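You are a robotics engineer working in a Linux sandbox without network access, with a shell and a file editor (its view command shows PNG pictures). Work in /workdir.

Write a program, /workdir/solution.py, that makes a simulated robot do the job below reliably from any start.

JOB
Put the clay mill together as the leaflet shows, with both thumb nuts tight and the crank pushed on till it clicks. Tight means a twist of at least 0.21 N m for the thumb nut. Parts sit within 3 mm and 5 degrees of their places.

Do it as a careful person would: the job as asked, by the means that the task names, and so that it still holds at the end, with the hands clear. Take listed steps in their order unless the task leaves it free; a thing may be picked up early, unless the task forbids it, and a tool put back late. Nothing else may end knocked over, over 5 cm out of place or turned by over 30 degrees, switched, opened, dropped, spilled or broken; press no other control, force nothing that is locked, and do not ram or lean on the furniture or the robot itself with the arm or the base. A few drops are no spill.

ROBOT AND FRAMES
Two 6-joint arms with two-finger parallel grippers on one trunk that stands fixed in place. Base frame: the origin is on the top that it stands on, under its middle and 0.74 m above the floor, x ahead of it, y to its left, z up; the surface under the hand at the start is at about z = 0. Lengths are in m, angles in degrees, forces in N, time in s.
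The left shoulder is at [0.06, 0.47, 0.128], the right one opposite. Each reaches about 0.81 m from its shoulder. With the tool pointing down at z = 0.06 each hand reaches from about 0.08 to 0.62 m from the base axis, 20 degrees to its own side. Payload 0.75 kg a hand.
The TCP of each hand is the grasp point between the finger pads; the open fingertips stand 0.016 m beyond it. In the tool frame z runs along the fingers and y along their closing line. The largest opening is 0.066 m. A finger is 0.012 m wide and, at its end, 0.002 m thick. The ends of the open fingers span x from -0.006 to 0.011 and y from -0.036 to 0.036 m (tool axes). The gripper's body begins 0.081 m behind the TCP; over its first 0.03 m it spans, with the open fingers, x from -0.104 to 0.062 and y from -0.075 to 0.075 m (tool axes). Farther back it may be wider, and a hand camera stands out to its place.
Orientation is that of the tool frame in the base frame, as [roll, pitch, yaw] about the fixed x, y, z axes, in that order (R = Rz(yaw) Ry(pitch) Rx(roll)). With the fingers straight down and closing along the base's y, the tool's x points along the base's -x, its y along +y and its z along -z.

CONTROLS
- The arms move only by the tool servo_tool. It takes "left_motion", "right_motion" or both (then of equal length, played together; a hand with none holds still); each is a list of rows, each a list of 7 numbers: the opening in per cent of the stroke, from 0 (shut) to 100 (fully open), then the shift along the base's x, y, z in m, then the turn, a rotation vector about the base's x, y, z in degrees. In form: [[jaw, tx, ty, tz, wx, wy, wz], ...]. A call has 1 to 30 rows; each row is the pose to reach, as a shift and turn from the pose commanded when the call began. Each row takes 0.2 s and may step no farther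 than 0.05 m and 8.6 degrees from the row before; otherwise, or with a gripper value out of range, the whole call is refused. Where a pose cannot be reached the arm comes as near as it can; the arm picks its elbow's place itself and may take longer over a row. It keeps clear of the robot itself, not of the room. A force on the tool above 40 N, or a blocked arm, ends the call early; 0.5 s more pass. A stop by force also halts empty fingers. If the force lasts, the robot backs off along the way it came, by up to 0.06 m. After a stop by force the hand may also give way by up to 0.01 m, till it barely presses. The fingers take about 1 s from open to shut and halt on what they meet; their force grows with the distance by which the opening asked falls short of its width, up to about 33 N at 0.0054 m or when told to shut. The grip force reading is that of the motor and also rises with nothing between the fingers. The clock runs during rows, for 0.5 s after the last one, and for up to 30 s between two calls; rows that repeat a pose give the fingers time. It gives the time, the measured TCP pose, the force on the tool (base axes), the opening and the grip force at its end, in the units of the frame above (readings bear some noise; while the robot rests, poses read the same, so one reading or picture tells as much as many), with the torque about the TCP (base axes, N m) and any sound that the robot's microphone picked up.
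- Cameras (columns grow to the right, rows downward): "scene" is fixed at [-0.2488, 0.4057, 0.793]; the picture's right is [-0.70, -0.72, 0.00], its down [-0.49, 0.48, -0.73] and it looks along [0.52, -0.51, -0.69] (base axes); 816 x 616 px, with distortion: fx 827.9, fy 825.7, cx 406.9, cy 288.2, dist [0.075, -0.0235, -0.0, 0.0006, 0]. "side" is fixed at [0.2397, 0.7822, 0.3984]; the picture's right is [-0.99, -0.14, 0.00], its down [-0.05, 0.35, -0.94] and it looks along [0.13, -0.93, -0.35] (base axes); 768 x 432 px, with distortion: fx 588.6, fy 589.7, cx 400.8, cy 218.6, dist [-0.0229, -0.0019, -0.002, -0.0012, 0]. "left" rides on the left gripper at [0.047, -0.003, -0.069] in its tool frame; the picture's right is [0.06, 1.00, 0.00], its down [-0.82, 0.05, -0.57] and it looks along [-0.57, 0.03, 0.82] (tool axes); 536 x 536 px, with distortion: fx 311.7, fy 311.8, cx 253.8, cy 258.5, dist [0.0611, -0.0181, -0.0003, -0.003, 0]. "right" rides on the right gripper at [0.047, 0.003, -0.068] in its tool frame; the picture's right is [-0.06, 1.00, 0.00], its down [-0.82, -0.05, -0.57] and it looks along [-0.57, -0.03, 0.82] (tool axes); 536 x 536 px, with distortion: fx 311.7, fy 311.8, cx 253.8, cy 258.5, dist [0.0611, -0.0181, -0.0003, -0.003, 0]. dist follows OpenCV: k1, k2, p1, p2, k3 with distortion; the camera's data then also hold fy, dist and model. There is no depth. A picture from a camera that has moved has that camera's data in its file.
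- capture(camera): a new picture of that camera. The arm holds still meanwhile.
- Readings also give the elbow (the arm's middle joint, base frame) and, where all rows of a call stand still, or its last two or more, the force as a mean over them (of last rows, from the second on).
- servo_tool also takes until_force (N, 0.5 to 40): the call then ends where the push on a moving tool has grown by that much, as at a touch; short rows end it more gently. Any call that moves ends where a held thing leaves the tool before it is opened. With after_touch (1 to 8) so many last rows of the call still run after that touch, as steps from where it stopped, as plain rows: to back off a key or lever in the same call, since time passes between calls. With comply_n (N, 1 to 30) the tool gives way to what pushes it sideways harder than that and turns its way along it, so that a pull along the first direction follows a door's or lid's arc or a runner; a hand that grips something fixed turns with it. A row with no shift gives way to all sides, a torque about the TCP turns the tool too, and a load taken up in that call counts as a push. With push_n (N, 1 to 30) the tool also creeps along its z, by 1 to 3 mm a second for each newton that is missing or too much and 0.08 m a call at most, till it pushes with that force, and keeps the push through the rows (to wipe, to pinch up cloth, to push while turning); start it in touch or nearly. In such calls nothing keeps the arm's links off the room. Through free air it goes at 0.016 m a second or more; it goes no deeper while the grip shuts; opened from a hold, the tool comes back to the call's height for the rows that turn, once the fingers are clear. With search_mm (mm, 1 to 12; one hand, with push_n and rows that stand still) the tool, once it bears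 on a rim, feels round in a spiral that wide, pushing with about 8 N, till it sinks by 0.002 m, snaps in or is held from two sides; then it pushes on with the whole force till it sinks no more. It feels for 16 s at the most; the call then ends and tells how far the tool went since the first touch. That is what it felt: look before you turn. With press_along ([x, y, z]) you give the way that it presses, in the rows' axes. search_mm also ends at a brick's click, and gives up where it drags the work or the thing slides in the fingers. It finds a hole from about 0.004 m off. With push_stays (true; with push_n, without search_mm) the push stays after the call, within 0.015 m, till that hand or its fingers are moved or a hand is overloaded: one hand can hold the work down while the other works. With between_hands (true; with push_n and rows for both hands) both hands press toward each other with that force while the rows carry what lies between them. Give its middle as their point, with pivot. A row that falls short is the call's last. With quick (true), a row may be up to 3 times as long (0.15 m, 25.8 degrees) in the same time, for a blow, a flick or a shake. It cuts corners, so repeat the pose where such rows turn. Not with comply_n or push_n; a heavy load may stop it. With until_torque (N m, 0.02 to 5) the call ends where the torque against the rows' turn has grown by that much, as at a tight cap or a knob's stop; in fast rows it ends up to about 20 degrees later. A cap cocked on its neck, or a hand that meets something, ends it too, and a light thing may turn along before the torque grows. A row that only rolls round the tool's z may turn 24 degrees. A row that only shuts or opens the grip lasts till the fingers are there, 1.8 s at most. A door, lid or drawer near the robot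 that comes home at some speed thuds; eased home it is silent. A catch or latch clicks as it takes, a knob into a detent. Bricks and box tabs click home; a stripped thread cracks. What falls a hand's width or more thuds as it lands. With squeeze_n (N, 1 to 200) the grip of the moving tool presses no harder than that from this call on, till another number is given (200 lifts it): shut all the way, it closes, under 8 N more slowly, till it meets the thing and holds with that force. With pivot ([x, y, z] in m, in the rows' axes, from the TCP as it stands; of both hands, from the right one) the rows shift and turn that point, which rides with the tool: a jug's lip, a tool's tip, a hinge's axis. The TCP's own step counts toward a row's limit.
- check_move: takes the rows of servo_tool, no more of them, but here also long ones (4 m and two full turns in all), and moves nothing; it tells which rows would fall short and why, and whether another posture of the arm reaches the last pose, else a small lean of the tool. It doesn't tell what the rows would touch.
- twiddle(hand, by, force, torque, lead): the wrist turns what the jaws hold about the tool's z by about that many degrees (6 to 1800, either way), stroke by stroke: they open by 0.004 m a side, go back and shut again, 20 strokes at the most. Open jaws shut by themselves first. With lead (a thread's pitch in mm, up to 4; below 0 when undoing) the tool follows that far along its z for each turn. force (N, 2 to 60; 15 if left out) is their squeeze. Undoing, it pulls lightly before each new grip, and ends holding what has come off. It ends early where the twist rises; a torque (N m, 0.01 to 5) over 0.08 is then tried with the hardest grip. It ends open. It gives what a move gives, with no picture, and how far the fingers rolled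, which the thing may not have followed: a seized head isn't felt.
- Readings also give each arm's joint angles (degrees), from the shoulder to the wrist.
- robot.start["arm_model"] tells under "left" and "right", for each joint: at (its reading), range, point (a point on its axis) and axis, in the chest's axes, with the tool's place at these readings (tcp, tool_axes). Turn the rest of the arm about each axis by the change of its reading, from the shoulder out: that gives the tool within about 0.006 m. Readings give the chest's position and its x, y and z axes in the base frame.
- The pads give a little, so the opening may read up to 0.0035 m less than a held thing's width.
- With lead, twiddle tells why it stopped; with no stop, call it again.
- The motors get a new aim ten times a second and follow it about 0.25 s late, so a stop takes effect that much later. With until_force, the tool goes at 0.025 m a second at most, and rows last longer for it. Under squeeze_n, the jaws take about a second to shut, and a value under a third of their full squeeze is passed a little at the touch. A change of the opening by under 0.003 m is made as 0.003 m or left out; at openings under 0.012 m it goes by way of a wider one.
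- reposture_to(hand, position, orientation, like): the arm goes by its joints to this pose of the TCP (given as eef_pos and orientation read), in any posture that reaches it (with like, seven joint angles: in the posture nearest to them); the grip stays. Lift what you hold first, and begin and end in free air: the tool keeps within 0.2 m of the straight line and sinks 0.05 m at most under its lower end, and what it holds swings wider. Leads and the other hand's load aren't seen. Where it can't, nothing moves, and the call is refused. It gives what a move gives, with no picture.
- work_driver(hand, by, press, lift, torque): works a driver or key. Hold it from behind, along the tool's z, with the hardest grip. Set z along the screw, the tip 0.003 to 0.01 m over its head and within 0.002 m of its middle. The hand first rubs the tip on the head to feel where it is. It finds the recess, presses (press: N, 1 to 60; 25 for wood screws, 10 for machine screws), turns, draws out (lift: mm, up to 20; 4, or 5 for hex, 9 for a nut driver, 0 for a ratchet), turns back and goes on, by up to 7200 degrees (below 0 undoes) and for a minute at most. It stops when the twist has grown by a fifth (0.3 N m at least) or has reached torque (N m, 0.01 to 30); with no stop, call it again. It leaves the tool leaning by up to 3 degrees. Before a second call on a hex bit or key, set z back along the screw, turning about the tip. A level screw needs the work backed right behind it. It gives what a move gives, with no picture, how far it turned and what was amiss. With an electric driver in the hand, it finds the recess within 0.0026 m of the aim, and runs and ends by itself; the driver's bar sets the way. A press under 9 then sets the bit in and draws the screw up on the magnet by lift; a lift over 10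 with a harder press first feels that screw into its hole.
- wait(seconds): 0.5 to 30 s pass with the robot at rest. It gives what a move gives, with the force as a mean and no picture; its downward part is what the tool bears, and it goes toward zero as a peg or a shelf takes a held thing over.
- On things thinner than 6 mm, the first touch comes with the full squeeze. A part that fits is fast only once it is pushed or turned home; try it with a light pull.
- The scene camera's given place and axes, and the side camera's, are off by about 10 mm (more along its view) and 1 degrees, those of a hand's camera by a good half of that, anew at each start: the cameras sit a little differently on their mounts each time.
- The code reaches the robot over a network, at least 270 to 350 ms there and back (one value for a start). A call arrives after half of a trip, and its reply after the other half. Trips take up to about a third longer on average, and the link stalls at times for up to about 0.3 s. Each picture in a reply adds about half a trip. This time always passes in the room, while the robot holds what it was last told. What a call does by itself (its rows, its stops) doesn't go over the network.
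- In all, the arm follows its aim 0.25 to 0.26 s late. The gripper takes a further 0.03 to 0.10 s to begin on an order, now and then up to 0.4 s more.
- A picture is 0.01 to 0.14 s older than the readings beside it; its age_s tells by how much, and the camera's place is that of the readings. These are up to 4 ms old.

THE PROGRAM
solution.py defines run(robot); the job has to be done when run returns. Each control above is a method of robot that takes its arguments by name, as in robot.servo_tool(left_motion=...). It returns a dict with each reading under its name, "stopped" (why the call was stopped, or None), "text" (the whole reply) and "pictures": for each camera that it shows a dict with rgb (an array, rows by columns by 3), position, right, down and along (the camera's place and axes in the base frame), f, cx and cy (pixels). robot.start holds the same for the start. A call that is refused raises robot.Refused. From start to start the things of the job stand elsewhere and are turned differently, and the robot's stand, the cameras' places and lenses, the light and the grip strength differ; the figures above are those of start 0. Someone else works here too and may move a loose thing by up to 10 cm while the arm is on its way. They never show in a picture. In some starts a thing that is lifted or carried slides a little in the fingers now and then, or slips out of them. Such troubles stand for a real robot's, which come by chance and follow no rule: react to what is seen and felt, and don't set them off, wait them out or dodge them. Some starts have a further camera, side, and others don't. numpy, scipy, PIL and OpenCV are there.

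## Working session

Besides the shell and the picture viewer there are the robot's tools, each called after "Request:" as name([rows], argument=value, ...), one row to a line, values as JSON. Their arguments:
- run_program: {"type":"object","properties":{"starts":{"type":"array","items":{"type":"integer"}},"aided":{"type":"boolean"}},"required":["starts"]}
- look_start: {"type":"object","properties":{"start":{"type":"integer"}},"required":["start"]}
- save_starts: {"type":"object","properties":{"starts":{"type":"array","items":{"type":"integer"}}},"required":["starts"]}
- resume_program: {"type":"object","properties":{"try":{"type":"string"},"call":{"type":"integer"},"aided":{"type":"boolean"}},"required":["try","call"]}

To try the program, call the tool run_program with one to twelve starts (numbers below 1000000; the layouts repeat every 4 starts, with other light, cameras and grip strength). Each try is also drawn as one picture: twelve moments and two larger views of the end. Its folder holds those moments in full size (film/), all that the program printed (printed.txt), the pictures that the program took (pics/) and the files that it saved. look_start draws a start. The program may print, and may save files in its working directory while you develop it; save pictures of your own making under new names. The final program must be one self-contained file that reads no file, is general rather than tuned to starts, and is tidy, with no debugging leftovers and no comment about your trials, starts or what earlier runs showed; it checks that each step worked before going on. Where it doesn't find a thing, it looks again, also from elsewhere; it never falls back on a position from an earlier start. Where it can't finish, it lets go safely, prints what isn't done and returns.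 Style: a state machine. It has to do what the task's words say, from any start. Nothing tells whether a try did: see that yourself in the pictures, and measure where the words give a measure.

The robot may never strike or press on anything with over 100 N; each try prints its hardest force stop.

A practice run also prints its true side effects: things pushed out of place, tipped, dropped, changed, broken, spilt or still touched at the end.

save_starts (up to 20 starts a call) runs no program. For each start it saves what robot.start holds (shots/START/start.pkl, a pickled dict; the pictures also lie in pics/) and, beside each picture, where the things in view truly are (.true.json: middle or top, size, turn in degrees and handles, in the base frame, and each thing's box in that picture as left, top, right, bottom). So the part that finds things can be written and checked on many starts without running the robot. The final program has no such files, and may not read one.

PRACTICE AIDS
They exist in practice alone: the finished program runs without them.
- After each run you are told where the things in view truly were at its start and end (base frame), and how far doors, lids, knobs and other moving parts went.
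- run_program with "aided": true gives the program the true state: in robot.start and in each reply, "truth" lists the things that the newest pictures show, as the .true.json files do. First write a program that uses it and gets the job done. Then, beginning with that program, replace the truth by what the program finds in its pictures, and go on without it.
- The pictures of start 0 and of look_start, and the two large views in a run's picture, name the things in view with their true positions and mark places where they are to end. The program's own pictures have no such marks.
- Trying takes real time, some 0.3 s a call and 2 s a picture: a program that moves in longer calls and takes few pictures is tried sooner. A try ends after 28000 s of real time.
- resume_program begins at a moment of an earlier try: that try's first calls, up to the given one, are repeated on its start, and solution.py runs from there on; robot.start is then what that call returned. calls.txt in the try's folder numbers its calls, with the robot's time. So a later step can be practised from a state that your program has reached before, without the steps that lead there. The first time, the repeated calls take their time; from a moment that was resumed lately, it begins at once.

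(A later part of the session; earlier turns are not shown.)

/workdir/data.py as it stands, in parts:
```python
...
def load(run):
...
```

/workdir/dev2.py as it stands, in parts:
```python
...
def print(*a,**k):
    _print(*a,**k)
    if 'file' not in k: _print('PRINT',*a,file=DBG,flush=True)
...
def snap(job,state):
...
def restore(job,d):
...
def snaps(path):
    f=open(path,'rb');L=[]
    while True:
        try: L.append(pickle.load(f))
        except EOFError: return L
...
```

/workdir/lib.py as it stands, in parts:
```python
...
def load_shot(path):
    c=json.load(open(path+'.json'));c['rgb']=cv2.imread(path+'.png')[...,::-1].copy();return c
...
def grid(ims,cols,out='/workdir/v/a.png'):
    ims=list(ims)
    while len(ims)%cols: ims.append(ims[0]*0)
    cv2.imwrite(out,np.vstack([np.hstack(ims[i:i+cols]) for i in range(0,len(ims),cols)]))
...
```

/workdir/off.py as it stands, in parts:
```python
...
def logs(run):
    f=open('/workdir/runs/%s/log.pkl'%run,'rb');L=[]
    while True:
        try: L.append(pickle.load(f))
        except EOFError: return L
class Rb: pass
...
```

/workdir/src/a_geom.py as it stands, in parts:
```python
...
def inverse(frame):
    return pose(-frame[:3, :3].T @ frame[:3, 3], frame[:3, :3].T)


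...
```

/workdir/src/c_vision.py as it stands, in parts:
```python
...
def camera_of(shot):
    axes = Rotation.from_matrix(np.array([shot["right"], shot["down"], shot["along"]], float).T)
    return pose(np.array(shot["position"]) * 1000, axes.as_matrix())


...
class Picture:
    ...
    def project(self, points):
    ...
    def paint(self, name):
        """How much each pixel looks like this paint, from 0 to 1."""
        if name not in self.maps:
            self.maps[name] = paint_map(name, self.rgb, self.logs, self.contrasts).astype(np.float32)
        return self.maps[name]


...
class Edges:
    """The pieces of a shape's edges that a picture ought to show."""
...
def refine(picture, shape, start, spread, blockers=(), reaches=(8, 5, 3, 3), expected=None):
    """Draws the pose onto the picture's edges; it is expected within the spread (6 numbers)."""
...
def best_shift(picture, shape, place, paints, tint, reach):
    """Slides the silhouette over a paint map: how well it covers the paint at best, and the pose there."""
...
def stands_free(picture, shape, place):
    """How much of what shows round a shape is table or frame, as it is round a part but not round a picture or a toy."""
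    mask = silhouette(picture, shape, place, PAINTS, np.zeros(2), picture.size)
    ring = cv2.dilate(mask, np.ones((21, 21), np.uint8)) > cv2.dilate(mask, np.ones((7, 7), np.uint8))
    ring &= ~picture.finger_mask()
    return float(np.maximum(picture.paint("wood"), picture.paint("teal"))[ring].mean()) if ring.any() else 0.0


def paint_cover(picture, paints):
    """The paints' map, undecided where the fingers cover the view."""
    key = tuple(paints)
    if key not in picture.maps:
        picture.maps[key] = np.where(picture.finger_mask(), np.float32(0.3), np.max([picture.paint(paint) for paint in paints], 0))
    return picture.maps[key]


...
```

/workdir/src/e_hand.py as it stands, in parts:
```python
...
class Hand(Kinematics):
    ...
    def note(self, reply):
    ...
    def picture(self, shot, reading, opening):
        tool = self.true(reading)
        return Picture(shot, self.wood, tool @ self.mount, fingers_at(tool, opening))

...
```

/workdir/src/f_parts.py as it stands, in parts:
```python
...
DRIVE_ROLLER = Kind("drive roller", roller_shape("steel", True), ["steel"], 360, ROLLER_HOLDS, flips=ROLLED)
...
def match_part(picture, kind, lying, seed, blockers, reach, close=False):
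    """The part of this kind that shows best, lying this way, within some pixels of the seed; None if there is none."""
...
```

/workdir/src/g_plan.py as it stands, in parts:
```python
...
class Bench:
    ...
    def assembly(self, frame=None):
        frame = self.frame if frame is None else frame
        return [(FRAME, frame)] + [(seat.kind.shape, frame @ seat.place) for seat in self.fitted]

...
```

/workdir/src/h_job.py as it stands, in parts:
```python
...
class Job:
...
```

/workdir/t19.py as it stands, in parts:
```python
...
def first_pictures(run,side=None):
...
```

Request:
run_program(starts=[20,101,104,110,111,118,124,125,128,129,134,137], aided=true)

```text
start 20: the program ran to its end; ended at 406 s after 184 calls; force stops 0; side effects: none; picture: runs/020_start20/film.png
truly, at the start (base frame, m): brass bearing middle [0.176, 0.042, 0.011], turned -87.0 degrees; middle bearing middle [0.275, 0.046, 0.019], turned -86.0 degrees; top bearing middle [0.222, 0.229, 0.016], turned -65.0 degrees; bridge bar middle [0.407, -0.039, 0.006], turned -61.0 degrees; brass bearing middle [0.252, 0.093, 0.011], turned -103.0 degrees; middle bearing middle [0.202, 0.146, 0.019], turned -111.0 degrees; top bearing middle [0.36, 0.093, 0.016], turned -87.0 degrees; bridge bar middle [0.446, 0.063, 0.006], turned -116.0 degrees; drive roller middle [0.224, -0.4, 0.026], turned 33.0 degrees; top roller middle [0.286, -0.347, 0.026], turned -147.0 degrees; feed guide middle [0.405, -0.466, 0.009], turned -87.0 degrees; thumb nut middle [0.362, 0.146, 0.007], turned -82.0 degrees; thumb nut middle [0.507, 0.219, 0.007], turned -103.0 degrees; crank middle [0.435, -0.275, 0.01], turned 6.0 degrees; roller rest middle [0.252, -0.369, 0.014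], turned -57.0 degrees; pegged heart middle [0.284, 0.401, 0.016], turned -92.0 degrees
truly, at the end (base frame, m): brass bearing middle [0.176, 0.042, 0.011], turned -87.0 degrees; middle bearing middle [0.275, 0.046, 0.019], turned -86.0 degrees; top bearing middle [0.222, 0.229, 0.016], turned -65.0 degrees; bridge bar middle [0.407, -0.039, 0.006], turned -61.0 degrees; brass bearing middle [0.252, 0.093, 0.011], turned -103.0 degrees; middle bearing middle [0.202, 0.146, 0.019], turned -111.0 degrees; top bearing middle [0.36, 0.093, 0.016], turned -87.0 degrees; bridge bar middle [0.446, 0.063, 0.006], turned -116.0 degrees; drive roller middle [0.224, -0.4, 0.026], turned 33.0 degrees; top roller middle [0.286, -0.347, 0.026], turned -147.0 degrees; feed guide middle [0.405, -0.466, 0.009], turned -87.0 degrees; thumb nut middle [0.362, 0.146, 0.007], turned -82.0 degrees; thumb nut middle [0.507, 0.219, 0.007], turned -103.0 degrees; crank middle [0.435, -0.275, 0.01], turned 6.0 degrees; pegged heart middle [0.284, 0.401, 0.016], turned -92.0 degrees; pegged bear middle [0.23, 0.401, 0.016], turned -84.0 degrees
found 12 missing ['drive roller', 'top roller']
Not done: brass bearing (right), brass bearing (left), drive roller, middle bearing (right), middle bearing (left), top roller, top bearing (right), top bearing (left), bridge bar (right), bridge bar (left), thumb nut (right), thumb nut (left), feed guide, crank
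calls 184 time 404.9 cpu 92

start 101: the program ran to its end; ended at 374 s after 183 calls; force stops 0; side effects: none; picture: runs/020_start101/film.png
truly, at the start (base frame, m): brass bearing middle [0.15, 0.116, 0.011], turned -64.0 degrees; middle bearing middle [0.221, 0.222, 0.019], turned -113.0 degrees; top bearing middle [0.286, 0.373, 0.016], turned -80.0 degrees; bridge bar middle [0.412, 0.182, 0.006], turned -65.0 degrees; brass bearing middle [0.279, 0.148, 0.011], turned -116.0 degrees; middle bearing middle [0.296, 0.226, 0.019], turned -101.0 degrees; top bearing middle [0.226, 0.311, 0.016], turned -86.0 degrees; bridge bar middle [0.379, 0.242, 0.006], turned -78.0 degrees; drive roller middle [0.199, -0.317, 0.026], turned -14.0 degrees; top roller middle [0.281, -0.327, 0.026], turned 166.0 degrees; feed guide middle [0.447, -0.34, 0.009], turned -85.0 degrees; thumb nut middle [0.345, 0.298, 0.007], turned -67.0 degrees; thumb nut middle [0.432, 0.317, 0.007], turned -96.0 degrees; crank middle [0.436, -0.129, 0.01], turned -12.0 degrees; roller rest middle [0.241, -0.317, 0.014], turned -104.0 degrees; header sign middle [0.225, -0.695, 0.044], turned 0.0 degrees
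truly, at the end (base frame, m): brass bearing middle [0.15, 0.116, 0.011], turned -64.0 degrees; middle bearing middle [0.221, 0.222, 0.019], turned -113.0 degrees; top bearing middle [0.286, 0.373, 0.016], turned -80.0 degrees; bridge bar middle [0.412, 0.182, 0.006], turned -65.0 degrees; brass bearing middle [0.279, 0.148, 0.011], turned -116.0 degrees; middle bearing middle [0.296, 0.226, 0.019], turned -101.0 degrees; top bearing middle [0.226, 0.311, 0.016], turned -86.0 degrees; bridge bar middle [0.379, 0.242, 0.006], turned -78.0 degrees; drive roller middle [0.199, -0.317, 0.026], turned -14.0 degrees; top roller middle [0.281, -0.327, 0.026], turned 166.0 degrees; feed guide middle [0.447, -0.34, 0.009], turned -85.0 degrees; thumb nut middle [0.345, 0.298, 0.007], turned -67.0 degrees; thumb nut middle [0.432, 0.317, 0.007], turned -96.0 degrees; crank middle [0.436, -0.129, 0.01], turned -12.0 degrees; pegged heart middle [0.284, 0.501, 0.016], turned -92.0 degrees; roller rest middle [0.241, -0.317, 0.014], turned -104.0 degrees
found 14 missing []
Not done: brass bearing (right), brass bearing (left), drive roller, middle bearing (right), middle bearing (left), top roller, top bearing (right), top bearing (left), bridge bar (right), bridge bar (left), thumb nut (right), thumb nut (left), feed guide, crank
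calls 183 time 373.8 cpu 75

start 104: the program ran to its end; ended at 405 s after 186 calls; force stops 0; side effects: none; picture: runs/020_start104/film.png
truly, at the start (base frame, m): brass bearing middle [0.176, 0.042, 0.011], turned -87.0 degrees; middle bearing middle [0.275, 0.046, 0.019], turned -86.0 degrees; top bearing middle [0.222, 0.229, 0.016], turned -65.0 degrees; bridge bar middle [0.407, -0.039, 0.006], turned -61.0 degrees; brass bearing middle [0.252, 0.093, 0.011], turned -103.0 degrees; middle bearing middle [0.202, 0.146, 0.019], turned -111.0 degrees; top bearing middle [0.36, 0.093, 0.016], turned -87.0 degrees; bridge bar middle [0.446, 0.063, 0.006], turned -116.0 degrees; drive roller middle [0.224, -0.4, 0.026], turned 33.0 degrees; top roller middle [0.286, -0.347, 0.026], turned -147.0 degrees; feed guide middle [0.405, -0.466, 0.009], turned -87.0 degrees; thumb nut middle [0.362, 0.146, 0.007], turned -82.0 degrees; thumb nut middle [0.507, 0.219, 0.007], turned -103.0 degrees; crank middle [0.435, -0.275, 0.01], turned 6.0 degrees; roller rest middle [0.252, -0.369, 0.014], turned -57.0 degrees; pegged star middle [0.343, 0.401, 0.016], turned -97.0 degrees
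truly, at the end (base frame, m): brass bearing middle [0.176, 0.042, 0.011], turned -87.0 degrees; middle bearing middle [0.275, 0.046, 0.019], turned -86.0 degrees; top bearing middle [0.222, 0.229, 0.016], turned -65.0 degrees; bridge bar middle [0.407, -0.039, 0.006], turned -61.0 degrees; brass bearing middle [0.252, 0.093, 0.011], turned -103.0 degrees; middle bearing middle [0.202, 0.146, 0.019], turned -111.0 degrees; top bearing middle [0.36, 0.093, 0.016], turned -87.0 degrees; bridge bar middle [0.446, 0.063, 0.006], turned -116.0 degrees; drive roller middle [0.224, -0.4, 0.026], turned 33.0 degrees; top roller middle [0.286, -0.347, 0.026], turned -147.0 degrees; feed guide middle [0.405, -0.466, 0.009], turned -87.0 degrees; thumb nut middle [0.362, 0.146, 0.007], turned -82.0 degrees; thumb nut middle [0.507, 0.219, 0.007], turned -103.0 degrees; crank middle [0.435, -0.275, 0.01], turned 6.0 degrees; pegged heart middle [0.284, 0.401, 0.016], turned -92.0 degrees; pegged star middle [0.343, 0.401, 0.016], turned -97.0 degrees
found 13 missing ['drive roller']
Not done: brass bearing (right), brass bearing (left), drive roller, middle bearing (right), middle bearing (left), top roller, top bearing (right), top bearing (left), bridge bar (right), bridge bar (left), thumb nut (right), thumb nut (left), feed guide, crank
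calls 186 time 404.4 cpu 74

start 110: the program ran to its end; ended at 442 s after 210 calls; force stops 0; side effects: none; picture: runs/020_start110/film.png
truly, at the start (base frame, m): brass bearing middle [0.114, 0.137, 0.011], turned -129.0 degrees; middle bearing middle [0.307, 0.167, 0.019], turned -103.0 degrees; top bearing middle [0.165, 0.321, 0.016], turned -93.0 degrees; bridge bar middle [0.419, 0.072, 0.006], turned -55.0 degrees; brass bearing middle [0.192, 0.131, 0.011], turned -111.0 degrees; middle bearing middle [0.211, 0.235, 0.019], turned -104.0 degrees; top bearing middle [0.296, 0.31, 0.016], turned -94.0 degrees; bridge bar middle [0.382, 0.236, 0.006], turned -61.0 degrees; drive roller middle [0.119, -0.24, 0.026], turned 5.0 degrees; top roller middle [0.199, -0.222, 0.026], turned -175.0 degrees; feed guide middle [0.44, -0.34, 0.009], turned -60.0 degrees; thumb nut middle [0.46, 0.203, 0.007], turned -88.0 degrees; thumb nut middle [0.362, 0.369, 0.007], turned -123.0 degrees; crank middle [0.501, -0.158, 0.01], turned 1.0 degrees; pegged star middle [0.343, 0.501, 0.016], turned -97.0 degrees; pegged heart middle [0.284, 0.501, 0.016], turned -92.0 degrees
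truly, at the end (base frame, m): brass bearing middle [0.114, 0.137, 0.011], turned -129.0 degrees; middle bearing middle [0.307, 0.167, 0.019], turned -103.0 degrees; top bearing middle [0.165, 0.321, 0.016], turned -93.0 degrees; bridge bar middle [0.419, 0.072, 0.006], turned -55.0 degrees; brass bearing middle [0.192, 0.131, 0.011], turned -111.0 degrees; middle bearing middle [0.263, 0.21, 0.019], turned -104.0 degrees; top bearing middle [0.296, 0.31, 0.016], turned -94.0 degrees; bridge bar middle [0.382, 0.236, 0.006], turned -61.0 degrees; drive roller middle [0.119, -0.24, 0.026], turned 5.0 degrees; top roller middle [0.199, -0.222, 0.026], turned -175.0 degrees; feed guide middle [0.44, -0.34, 0.009], turned -60.0 degrees; thumb nut middle [0.46, 0.203, 0.007], turned -88.0 degrees; thumb nut middle [0.362, 0.369, 0.007], turned -123.0 degrees; crank middle [0.501, -0.158, 0.01], turned 1.0 degrees; leaflet middle [0.689, 0.003, 0.133], turned -84.0 degrees; pegged heart middle [0.284, 0.501, 0.016], turned -92.0 degrees
found 14 missing []
Not done: brass bearing (right), brass bearing (left), drive roller, middle bearing (right), middle bearing (left), top roller, top bearing (right), top bearing (left), bridge bar (right), bridge bar (left), thumb nut (right), thumb nut (left), feed guide, crank
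calls 210 time 441.7 cpu 69

start 111: the program ran to its end; ended at 393 s after 196 calls; force stops 0; side effects: none; picture: runs/020_start111/film.png
truly, at the start (base frame, m): brass bearing middle [0.123, 0.081, 0.011], turned -116.0 degrees; middle bearing middle [0.22, 0.206, 0.019], turned -116.0 degrees; top bearing middle [0.154, 0.226, 0.016], turned -86.0 degrees; bridge bar middle [0.364, 0.189, 0.006], turned -66.0 degrees; brass bearing middle [0.288, 0.176, 0.011], turned -85.0 degrees; middle bearing middle [0.304, 0.248, 0.019], turned -115.0 degrees; top bearing middle [0.243, 0.344, 0.016], turned -102.0 degrees; bridge bar middle [0.404, 0.267, 0.006], turned -99.0 degrees; drive roller middle [0.246, -0.313, 0.026], turned 1.0 degrees; top roller middle [0.327, -0.302, 0.026], turned -179.0 degrees; feed guide middle [0.401, -0.322, 0.009], turned -89.0 degrees; thumb nut middle [0.458, 0.193, 0.007], turned -81.0 degrees; thumb nut middle [0.474, 0.25, 0.007], turned -59.0 degrees; crank middle [0.454, -0.153, 0.01], turned 20.0 degrees; roller rest middle [0.286, -0.302, 0.014], turned -89.0 degrees; header sign middle [0.225, -0.695, 0.044], turned 0.0 degrees
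truly, at the end (base frame, m): brass bearing middle [0.123, 0.081, 0.011], turned -116.0 degrees; middle bearing middle [0.22, 0.206, 0.019], turned -116.0 degrees; top bearing middle [0.154, 0.226, 0.016], turned -86.0 degrees; bridge bar middle [0.364, 0.189, 0.006], turned -66.0 degrees; brass bearing middle [0.288, 0.176, 0.011], turned -85.0 degrees; middle bearing middle [0.304, 0.248, 0.019], turned -115.0 degrees; top bearing middle [0.243, 0.344, 0.016], turned -102.0 degrees; bridge bar middle [0.404, 0.267, 0.006], turned -99.0 degrees; drive roller middle [0.246, -0.313, 0.026], turned 1.0 degrees; top roller middle [0.327, -0.302, 0.026], turned -179.0 degrees; feed guide middle [0.401, -0.322, 0.009], turned -89.0 degrees; thumb nut middle [0.458, 0.193, 0.007], turned -81.0 degrees; thumb nut middle [0.457, 0.324, 0.007], turned -58.0 degrees; crank middle [0.454, -0.153, 0.01], turned 20.0 degrees; roller rest middle [0.286, -0.302, 0.014], turned -89.0 degrees; pegged heart middle [0.284, 0.501, 0.016], turned -92.0 degrees
found 14 missing []
Not done: brass bearing (right), brass bearing (left), drive roller, middle bearing (right), middle bearing (left), top roller, top bearing (right), top bearing (left), bridge bar (right), bridge bar (left), thumb nut (right), thumb nut (left), feed guide, crank
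calls 196 time 392.6 cpu 78

start 118: the program ran to its end; ended at 419 s after 204 calls; force stops 0; side effects: none; picture: runs/020_start118/film.png
truly, at the start (base frame, m): brass bearing middle [0.114, 0.137, 0.011], turned -129.0 degrees; middle bearing middle [0.307, 0.167, 0.019], turned -103.0 degrees; top bearing middle [0.165, 0.321, 0.016], turned -93.0 degrees; bridge bar middle [0.419, 0.072, 0.006], turned -55.0 degrees; brass bearing middle [0.192, 0.131, 0.011], turned -111.0 degrees; middle bearing middle [0.211, 0.235, 0.019], turned -104.0 degrees; top bearing middle [0.296, 0.31, 0.016], turned -94.0 degrees; bridge bar middle [0.382, 0.236, 0.006], turned -61.0 degrees; drive roller middle [0.119, -0.24, 0.026], turned 5.0 degrees; top roller middle [0.199, -0.222, 0.026], turned -175.0 degrees; feed guide middle [0.44, -0.34, 0.009], turned -60.0 degrees; thumb nut middle [0.46, 0.203, 0.007], turned -88.0 degrees; thumb nut middle [0.362, 0.369, 0.007], turned -123.0 degrees; crank middle [0.501, -0.158, 0.01], turned 1.0 degrees; pegged star middle [0.343, 0.501, 0.016], turned -97.0 degrees; pegged heart middle [0.284, 0.501, 0.016], turned -92.0 degrees
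truly, at the end (base frame, m): brass bearing middle [0.114, 0.137, 0.011], turned -129.0 degrees; middle bearing middle [0.307, 0.167, 0.019], turned -103.0 degrees; top bearing middle [0.165, 0.321, 0.016], turned -93.0 degrees; bridge bar middle [0.419, 0.072, 0.006], turned -55.0 degrees; brass bearing middle [0.192, 0.131, 0.011], turned -111.0 degrees; middle bearing middle [0.211, 0.235, 0.019], turned -104.0 degrees; top bearing middle [0.296, 0.31, 0.016], turned -94.0 degrees; bridge bar middle [0.382, 0.236, 0.006], turned -61.0 degrees; drive roller middle [0.119, -0.24, 0.026], turned 5.0 degrees; top roller middle [0.199, -0.222, 0.026], turned -175.0 degrees; feed guide middle [0.44, -0.34, 0.009], turned -60.0 degrees; thumb nut middle [0.46, 0.203, 0.007], turned -88.0 degrees; thumb nut middle [0.362, 0.369, 0.007], turned -123.0 degrees; crank middle [0.501, -0.158, 0.01], turned 1.0 degrees; leaflet middle [0.689, 0.003, 0.133], turned -84.0 degrees; pegged heart middle [0.284, 0.501, 0.016], turned -92.0 degrees
found 13 missing ['drive roller']
Not done: brass bearing (right), brass bearing (left), drive roller, middle bearing (right), middle bearing (left), top roller, top bearing (right), top bearing (left), bridge bar (right), bridge bar (left), thumb nut (right), thumb nut (left), feed guide, crank
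calls 204 time 418.0 cpu 72

start 124: the program ran to its end; ended at 396 s after 185 calls; force stops 0; side effects: none; picture: runs/020_start124/film.png
truly, at the start (base frame, m): brass bearing middle [0.176, 0.042, 0.011], turned -87.0 degrees; middle bearing middle [0.275, 0.046, 0.019], turned -86.0 degrees; top bearing middle [0.222, 0.229, 0.016], turned -65.0 degrees; bridge bar middle [0.407, -0.039, 0.006], turned -61.0 degrees; brass bearing middle [0.252, 0.093, 0.011], turned -103.0 degrees; middle bearing middle [0.202, 0.146, 0.019], turned -111.0 degrees; top bearing middle [0.36, 0.093, 0.016], turned -87.0 degrees; bridge bar middle [0.446, 0.063, 0.006], turned -116.0 degrees; drive roller middle [0.224, -0.4, 0.026], turned 33.0 degrees; top roller middle [0.286, -0.347, 0.026], turned -147.0 degrees; feed guide middle [0.405, -0.466, 0.009], turned -87.0 degrees; thumb nut middle [0.362, 0.146, 0.007], turned -82.0 degrees; thumb nut middle [0.507, 0.219, 0.007], turned -103.0 degrees; crank middle [0.435, -0.275, 0.01], turned 6.0 degrees; roller rest middle [0.252, -0.369, 0.014], turned -57.0 degrees; pegged heart middle [0.284, 0.401, 0.016], turned -92.0 degrees
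truly, at the end (base frame, m): brass bearing middle [0.176, 0.042, 0.011], turned -87.0 degrees; middle bearing middle [0.275, 0.046, 0.019], turned -86.0 degrees; top bearing middle [0.222, 0.229, 0.016], turned -65.0 degrees; bridge bar middle [0.407, -0.039, 0.006], turned -61.0 degrees; brass bearing middle [0.252, 0.093, 0.011], turned -103.0 degrees; middle bearing middle [0.202, 0.146, 0.019], turned -111.0 degrees; top bearing middle [0.36, 0.093, 0.016], turned -87.0 degrees; bridge bar middle [0.446, 0.063, 0.006], turned -116.0 degrees; drive roller middle [0.224, -0.4, 0.026], turned 33.0 degrees; top roller middle [0.286, -0.347, 0.026], turned -147.0 degrees; feed guide middle [0.405, -0.466, 0.009], turned -87.0 degrees; thumb nut middle [0.362, 0.146, 0.007], turned -82.0 degrees; thumb nut middle [0.507, 0.219, 0.007], turned -103.0 degrees; crank middle [0.435, -0.275, 0.01], turned 6.0 degrees; pegged heart middle [0.284, 0.401, 0.016], turned -92.0 degrees; pegged bear middle [0.23, 0.401, 0.016], turned -84.0 degrees
found 13 missing ['drive roller']
Not done: brass bearing (right), brass bearing (left), drive roller, middle bearing (right), middle bearing (left), top roller, top bearing (right), top bearing (left), bridge bar (right), bridge bar (left), thumb nut (right), thumb nut (left), feed guide, crank
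calls 185 time 395.2 cpu 81

start 125: the program ran to its end; ended at 381 s after 187 calls; force stops 0; side effects: none; picture: runs/020_start125/film.png
truly, at the start (base frame, m): brass bearing middle [0.15, 0.116, 0.011], turned -64.0 degrees; middle bearing middle [0.221, 0.222, 0.019], turned -113.0 degrees; top bearing middle [0.286, 0.373, 0.016], turned -80.0 degrees; bridge bar middle [0.412, 0.182, 0.006], turned -65.0 degrees; brass bearing middle [0.279, 0.148, 0.011], turned -116.0 degrees; middle bearing middle [0.296, 0.226, 0.019], turned -101.0 degrees; top bearing middle [0.226, 0.311, 0.016], turned -86.0 degrees; bridge bar middle [0.379, 0.242, 0.006], turned -78.0 degrees; drive roller middle [0.199, -0.317, 0.026], turned -14.0 degrees; top roller middle [0.281, -0.327, 0.026], turned 166.0 degrees; feed guide middle [0.447, -0.34, 0.009], turned -85.0 degrees; thumb nut middle [0.345, 0.298, 0.007], turned -67.0 degrees; thumb nut middle [0.432, 0.317, 0.007], turned -96.0 degrees; crank middle [0.436, -0.129, 0.01], turned -12.0 degrees; pegged star middle [0.343, 0.501, 0.016], turned -97.0 degrees; pegged heart middle [0.284, 0.501, 0.016], turned -92.0 degrees
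truly, at the end (base frame, m): brass bearing middle [0.15, 0.116, 0.011], turned -64.0 degrees; middle bearing middle [0.221, 0.222, 0.019], turned -113.0 degrees; top bearing middle [0.286, 0.373, 0.016], turned -80.0 degrees; bridge bar middle [0.412, 0.182, 0.006], turned -65.0 degrees; brass bearing middle [0.279, 0.148, 0.011], turned -116.0 degrees; middle bearing middle [0.296, 0.226, 0.019], turned -101.0 degrees; top bearing middle [0.226, 0.311, 0.016], turned -86.0 degrees; bridge bar middle [0.379, 0.242, 0.006], turned -78.0 degrees; drive roller middle [0.199, -0.317, 0.026], turned -14.0 degrees; top roller middle [0.281, -0.327, 0.026], turned 166.0 degrees; feed guide middle [0.447, -0.34, 0.009], turned -85.0 degrees; thumb nut middle [0.345, 0.298, 0.007], turned -67.0 degrees; thumb nut middle [0.432, 0.317, 0.007], turned -96.0 degrees; crank middle [0.436, -0.129, 0.01], turned -12.0 degrees; pegged heart middle [0.284, 0.501, 0.016], turned -92.0 degrees; roller rest middle [0.241, -0.317, 0.014], turned -104.0 degrees
found 13 missing ['drive roller']
Not done: brass bearing (right), brass bearing (left), drive roller, middle bearing (right), middle bearing (left), top roller, top bearing (right), top bearing (left), bridge bar (right), bridge bar (left), thumb nut (right), thumb nut (left), feed guide, crank
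calls 187 time 380.4 cpu 82

start 128: the program ran to its end; ended at 400 s after 182 calls; force stops 0; side effects: none; picture: runs/020_start128/film.png
truly, at the start (base frame, m): brass bearing middle [0.176, 0.042, 0.011], turned -87.0 degrees; middle bearing middle [0.275, 0.046, 0.019], turned -86.0 degrees; top bearing middle [0.222, 0.229, 0.016], turned -65.0 degrees; bridge bar middle [0.407, -0.039, 0.006], turned -61.0 degrees; brass bearing middle [0.252, 0.093, 0.011], turned -103.0 degrees; middle bearing middle [0.202, 0.146, 0.019], turned -111.0 degrees; top bearing middle [0.36, 0.093, 0.016], turned -87.0 degrees; bridge bar middle [0.446, 0.063, 0.006], turned -116.0 degrees; drive roller middle [0.224, -0.4, 0.026], turned 33.0 degrees; top roller middle [0.286, -0.347, 0.026], turned -147.0 degrees; feed guide middle [0.405, -0.466, 0.009], turned -87.0 degrees; thumb nut middle [0.362, 0.146, 0.007], turned -82.0 degrees; thumb nut middle [0.507, 0.219, 0.007], turned -103.0 degrees; crank middle [0.435, -0.275, 0.01], turned 6.0 degrees; roller rest middle [0.252, -0.369, 0.014], turned -57.0 degrees; pegged star middle [0.343, 0.401, 0.016], turned -97.0 degrees
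truly, at the end (base frame, m): brass bearing middle [0.176, 0.042, 0.011], turned -87.0 degrees; middle bearing middle [0.275, 0.046, 0.019], turned -86.0 degrees; top bearing middle [0.222, 0.229, 0.016], turned -65.0 degrees; bridge bar middle [0.407, -0.039, 0.006], turned -61.0 degrees; brass bearing middle [0.252, 0.093, 0.011], turned -103.0 degrees; middle bearing middle [0.202, 0.146, 0.019], turned -111.0 degrees; top bearing middle [0.36, 0.093, 0.016], turned -87.0 degrees; bridge bar middle [0.446, 0.063, 0.006], turned -116.0 degrees; drive roller middle [0.224, -0.4, 0.026], turned 33.0 degrees; top roller middle [0.286, -0.347, 0.026], turned -147.0 degrees; feed guide middle [0.405, -0.466, 0.009], turned -87.0 degrees; thumb nut middle [0.362, 0.146, 0.007], turned -82.0 degrees; thumb nut middle [0.507, 0.219, 0.007], turned -103.0 degrees; crank middle [0.435, -0.275, 0.01], turned 6.0 degrees; pegged heart middle [0.284, 0.401, 0.016], turned -92.0 degrees; pegged bear middle [0.23, 0.401, 0.016], turned -84.0 degrees
found 13 missing ['drive roller']
Not done: brass bearing (right), brass bearing (left), drive roller, middle bearing (right), middle bearing (left), top roller, top bearing (right), top bearing (left), bridge bar (right), bridge bar (left), thumb nut (right), thumb nut (left), feed guide, crank
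calls 182 time 399.4 cpu 74

start 129: the program ran to its end; ended at 380 s after 184 calls; force stops 0; side effects: none; picture: runs/020_start129/film.png
truly, at the start (base frame, m): brass bearing middle [0.15, 0.116, 0.011], turned -64.0 degrees; middle bearing middle [0.221, 0.222, 0.019], turned -113.0 degrees; top bearing middle [0.286, 0.373, 0.016], turned -80.0 degrees; bridge bar middle [0.412, 0.182, 0.006], turned -65.0 degrees; brass bearing middle [0.279, 0.148, 0.011], turned -116.0 degrees; middle bearing middle [0.296, 0.226, 0.019], turned -101.0 degrees; top bearing middle [0.226, 0.311, 0.016], turned -86.0 degrees; bridge bar middle [0.379, 0.242, 0.006], turned -78.0 degrees; drive roller middle [0.199, -0.317, 0.026], turned -14.0 degrees; top roller middle [0.281, -0.327, 0.026], turned 166.0 degrees; feed guide middle [0.447, -0.34, 0.009], turned -85.0 degrees; thumb nut middle [0.345, 0.298, 0.007], turned -67.0 degrees; thumb nut middle [0.432, 0.317, 0.007], turned -96.0 degrees; crank middle [0.436, -0.129, 0.01], turned -12.0 degrees; pegged star middle [0.343, 0.501, 0.016], turned -97.0 degrees; roller rest middle [0.241, -0.317, 0.014], turned -104.0 degrees
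truly, at the end (base frame, m): brass bearing middle [0.15, 0.116, 0.011], turned -64.0 degrees; middle bearing middle [0.221, 0.222, 0.019], turned -113.0 degrees; top bearing middle [0.286, 0.373, 0.016], turned -80.0 degrees; bridge bar middle [0.412, 0.182, 0.006], turned -65.0 degrees; brass bearing middle [0.279, 0.148, 0.011], turned -116.0 degrees; middle bearing middle [0.296, 0.226, 0.019], turned -101.0 degrees; top bearing middle [0.226, 0.311, 0.016], turned -86.0 degrees; bridge bar middle [0.379, 0.242, 0.006], turned -78.0 degrees; drive roller middle [0.199, -0.317, 0.026], turned -14.0 degrees; top roller middle [0.281, -0.327, 0.026], turned 166.0 degrees; feed guide middle [0.447, -0.34, 0.009], turned -85.0 degrees; thumb nut middle [0.345, 0.298, 0.007], turned -67.0 degrees; thumb nut middle [0.432, 0.317, 0.007], turned -96.0 degrees; crank middle [0.436, -0.129, 0.01], turned -12.0 degrees; pegged heart middle [0.284, 0.501, 0.016], turned -92.0 degrees; roller rest middle [0.241, -0.317, 0.014], turned -104.0 degrees
found 14 missing []
Not done: brass bearing (right), brass bearing (left), drive roller, middle bearing (right), middle bearing (left), top roller, top bearing (right), top bearing (left), bridge bar (right), bridge bar (left), thumb nut (right), thumb nut (left), feed guide, crank
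calls 184 time 379.2 cpu 78

start 134: the program ran to its end; ended at 443 s after 206 calls; force stops 0; side effects: none; picture: runs/020_start134/film.png
truly, at the start (base frame, m): brass bearing middle [0.114, 0.137, 0.011], turned -129.0 degrees; middle bearing middle [0.307, 0.167, 0.019], turned -103.0 degrees; top bearing middle [0.165, 0.321, 0.016], turned -93.0 degrees; bridge bar middle [0.419, 0.072, 0.006], turned -55.0 degrees; brass bearing middle [0.192, 0.131, 0.011], turned -111.0 degrees; middle bearing middle [0.211, 0.235, 0.019], turned -104.0 degrees; top bearing middle [0.296, 0.31, 0.016], turned -94.0 degrees; bridge bar middle [0.382, 0.236, 0.006], turned -61.0 degrees; drive roller middle [0.119, -0.24, 0.026], turned 5.0 degrees; top roller middle [0.199, -0.222, 0.026], turned -175.0 degrees; feed guide middle [0.44, -0.34, 0.009], turned -60.0 degrees; thumb nut middle [0.46, 0.203, 0.007], turned -88.0 degrees; thumb nut middle [0.362, 0.369, 0.007], turned -123.0 degrees; crank middle [0.501, -0.158, 0.01], turned 1.0 degrees; pegged star middle [0.343, 0.501, 0.016], turned -97.0 degrees; minute hand middle [0.446, 0.48, 0.006], turned -90.0 degrees
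truly, at the end (base frame, m): brass bearing middle [0.114, 0.137, 0.011], turned -129.0 degrees; middle bearing middle [0.307, 0.167, 0.019], turned -103.0 degrees; top bearing middle [0.165, 0.321, 0.016], turned -93.0 degrees; bridge bar middle [0.419, 0.072, 0.006], turned -55.0 degrees; brass bearing middle [0.192, 0.131, 0.011], turned -111.0 degrees; middle bearing middle [0.211, 0.235, 0.019], turned -104.0 degrees; top bearing middle [0.296, 0.31, 0.016], turned -94.0 degrees; bridge bar middle [0.382, 0.236, 0.006], turned -61.0 degrees; drive roller middle [0.119, -0.24, 0.026], turned 5.0 degrees; top roller middle [0.199, -0.222, 0.026], turned -175.0 degrees; feed guide middle [0.44, -0.34, 0.009], turned -60.0 degrees; thumb nut middle [0.46, 0.203, 0.007], turned -88.0 degrees; thumb nut middle [0.362, 0.369, 0.007], turned -123.0 degrees; crank middle [0.501, -0.158, 0.01], turned 1.0 degrees; leaflet middle [0.689, 0.003, 0.133], turned -84.0 degrees; pegged heart middle [0.284, 0.501, 0.016], turned -92.0 degrees
found 13 missing ['drive roller']
Not done: brass bearing (right), brass bearing (left), drive roller, middle bearing (right), middle bearing (left), top roller, top bearing (right), top bearing (left), bridge bar (right), bridge bar (left), thumb nut (right), thumb nut (left), feed guide, crank
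calls 206 time 442.1 cpu 77

start 137: the program ran to its end; ended at 391 s after 186 calls; force stops 0; side effects: none; picture: runs/020_start137/film.png
truly, at the start (base frame, m): brass bearing middle [0.15, 0.116, 0.011], turned -64.0 degrees; middle bearing middle [0.221, 0.222, 0.019], turned -113.0 degrees; top bearing middle [0.286, 0.373, 0.016], turned -80.0 degrees; bridge bar middle [0.412, 0.181, 0.006], turned -65.0 degrees; brass bearing middle [0.279, 0.148, 0.011], turned -116.0 degrees; middle bearing middle [0.296, 0.226, 0.019], turned -101.0 degrees; top bearing middle [0.226, 0.311, 0.016], turned -86.0 degrees; bridge bar middle [0.379, 0.242, 0.006], turned -78.0 degrees; drive roller middle [0.199, -0.317, 0.026], turned -14.0 degrees; top roller middle [0.28, -0.327, 0.026], turned 166.0 degrees; feed guide middle [0.447, -0.34, 0.009], turned -85.0 degrees; thumb nut middle [0.345, 0.298, 0.007], turned -67.0 degrees; thumb nut middle [0.432, 0.317, 0.007], turned -96.0 degrees; crank middle [0.435, -0.129, 0.01], turned -12.0 degrees; pegged star middle [0.343, 0.501, 0.016], turned -97.0 degrees; pegged heart middle [0.284, 0.501, 0.016], turned -92.0 degrees
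truly, at the end (base frame, m): brass bearing middle [0.15, 0.116, 0.011], turned -64.0 degrees; middle bearing middle [0.221, 0.222, 0.019], turned -113.0 degrees; top bearing middle [0.286, 0.373, 0.016], turned -80.0 degrees; bridge bar middle [0.412, 0.181, 0.006], turned -65.0 degrees; brass bearing middle [0.279, 0.148, 0.011], turned -116.0 degrees; middle bearing middle [0.296, 0.226, 0.019], turned -101.0 degrees; top bearing middle [0.226, 0.311, 0.016], turned -86.0 degrees; bridge bar middle [0.379, 0.242, 0.006], turned -78.0 degrees; drive roller middle [0.199, -0.317, 0.026], turned -14.0 degrees; top roller middle [0.28, -0.327, 0.026], turned 166.0 degrees; feed guide middle [0.447, -0.34, 0.009], turned -85.0 degrees; thumb nut middle [0.345, 0.298, 0.007], turned -67.0 degrees; thumb nut middle [0.523, 0.346, 0.007], turned -88.0 degrees; crank middle [0.435, -0.129, 0.01], turned -12.0 degrees; pegged heart middle [0.284, 0.501, 0.016], turned -92.0 degrees; roller rest middle [0.241, -0.317, 0.014], turned -104.0 degrees
found 14 missing []
Not done: brass bearing (right), brass bearing (left), drive roller, middle bearing (right), middle bearing (left), top roller, top bearing (right), top bearing (left), bridge bar (right), bridge bar (left), thumb nut (right), thumb nut (left), feed guide, crank
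calls 186 time 389.9 cpu 80
```

```bash
cd /workdir; cat > ds.py <<'E'
from t19 import *
HARD=['020_start%d'%s for s in (20,101,104,110,111,118,124,125,128,129,134,137)]
EASY=['017_start%d'%s for s in range(21,28)]
def close_pictures(run):
    "(how, kind, true pose, picture)"
    S=snaps('runs/%s/snap.pkl'%run);L=logs(run);st=pickle.load(open('/workdir/shots/0/start.pkl','rb'));r=Rb();r.start=st;J=Job(r);d=dict(S[-1]);d.pop('move',0);restore(J,d);out=[]
    names={l.split()[2]:l.split() for l in open('runs/%s/debug.txt'%run) if l.startswith(('DS hover','DS near'))}
    for l in L:
        if 'left_eef_pos' in l[2]: last=l[2]
        if l[3] in names:
            h=J.hands['left' in l[3]];h.note(last);shot=load_shot('runs/%s/pics/%s'%(run,l[3]));h.read=camera_of(shot)@inverse(h.told);p=h.picture(shot,h.read,h.opening);p.name=l[3]
            out.append((names[l[3]][1],J.bench.loose[int(names[l[3]][3])],p))
    return J,out
def crop(p,point,half,k,*maps):
    c=p.project([point])[0];x,y=np.clip(c-half,0,536-2*half).astype(int)
    ims=[p.rgb[...,::-1].clip(0,255).astype(np.uint8)]+[cv2.cvtColor((255*m.clip(0,1)).astype(np.uint8),cv2.COLOR_GRAY2BGR) for m in maps]
    return [cv2.resize(cv2.rotate(i[y:y+2*half,x:x+2*half],cv2.ROTATE_180),None,fx=k,fy=k) for i in ims]
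E
cat > t27.py <<'E'
from ds import *
ims=[]
for run in HARD:
    J,tr,P=first_pictures(run,'right');T=dict(tr)['drive roller']
    p=max(P,key=lambda p:Edges(p,DRIVE_ROLLER.shape,T,[]).points.shape[0])
    q=match_part(p,DRIVE_ROLLER,DRIVE_ROLLER.lyings[0],T[:3,3],J.bench.assembly(),40)
    f=refine(p,DRIVE_ROLLER.shape,q.place if q else T,[2,2,.3,.4,.4,2]);c=best_shift(p,DRIVE_ROLLER.shape,f.place,['steel'],paint_cover(p,['steel']),1)[0]
    print(run,p.name,q and round(q.score,2),'sup %.2f shown %.2f cover %.2f free %.2f'%(f.support,f.shown,c,stands_free(p,DRIVE_ROLLER.shape,f.place)))
    ims+=crop(p,T[:3,3],130,1.0,p.paint('steel'))
grid(ims,6)
E
OPENBLAS_NUM_THREADS=1 python t27.py
```

```text
020_start20 052_right 0.1 sup 0.37 shown 0.85 cover 0.59 free 0.34
020_start101 045_right 0.47 sup 0.33 shown 0.97 cover 0.76 free 0.97
020_start104 050_right 0.42 sup 0.36 shown 0.99 cover 0.82 free 0.69
020_start110 035_right 0.58 sup 0.72 shown 1.00 cover 0.95 free 0.98
020_start111 048_right 0.1 sup 0.44 shown 0.98 cover 0.71 free 0.98
020_start118 035_right 0.56 sup 0.76 shown 1.00 cover 0.90 free 0.90
020_start124 050_right 0.52 sup 0.35 shown 0.98 cover 0.86 free 0.76
020_start125 046_right 0.37 sup 0.37 shown 0.99 cover 0.72 free 0.66
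020_start128 047_right 0.52 sup 0.36 shown 1.00 cover 0.81 free 0.75
020_start129 046_right 0.58 sup 0.49 shown 0.88 cover 0.79 free 0.94
020_start134 036_right 0.46 sup 0.70 shown 1.00 cover 0.87 free 0.82
020_start137 048_right 0.66 sup 0.61 shown 0.96 cover 0.81 free 0.91
```

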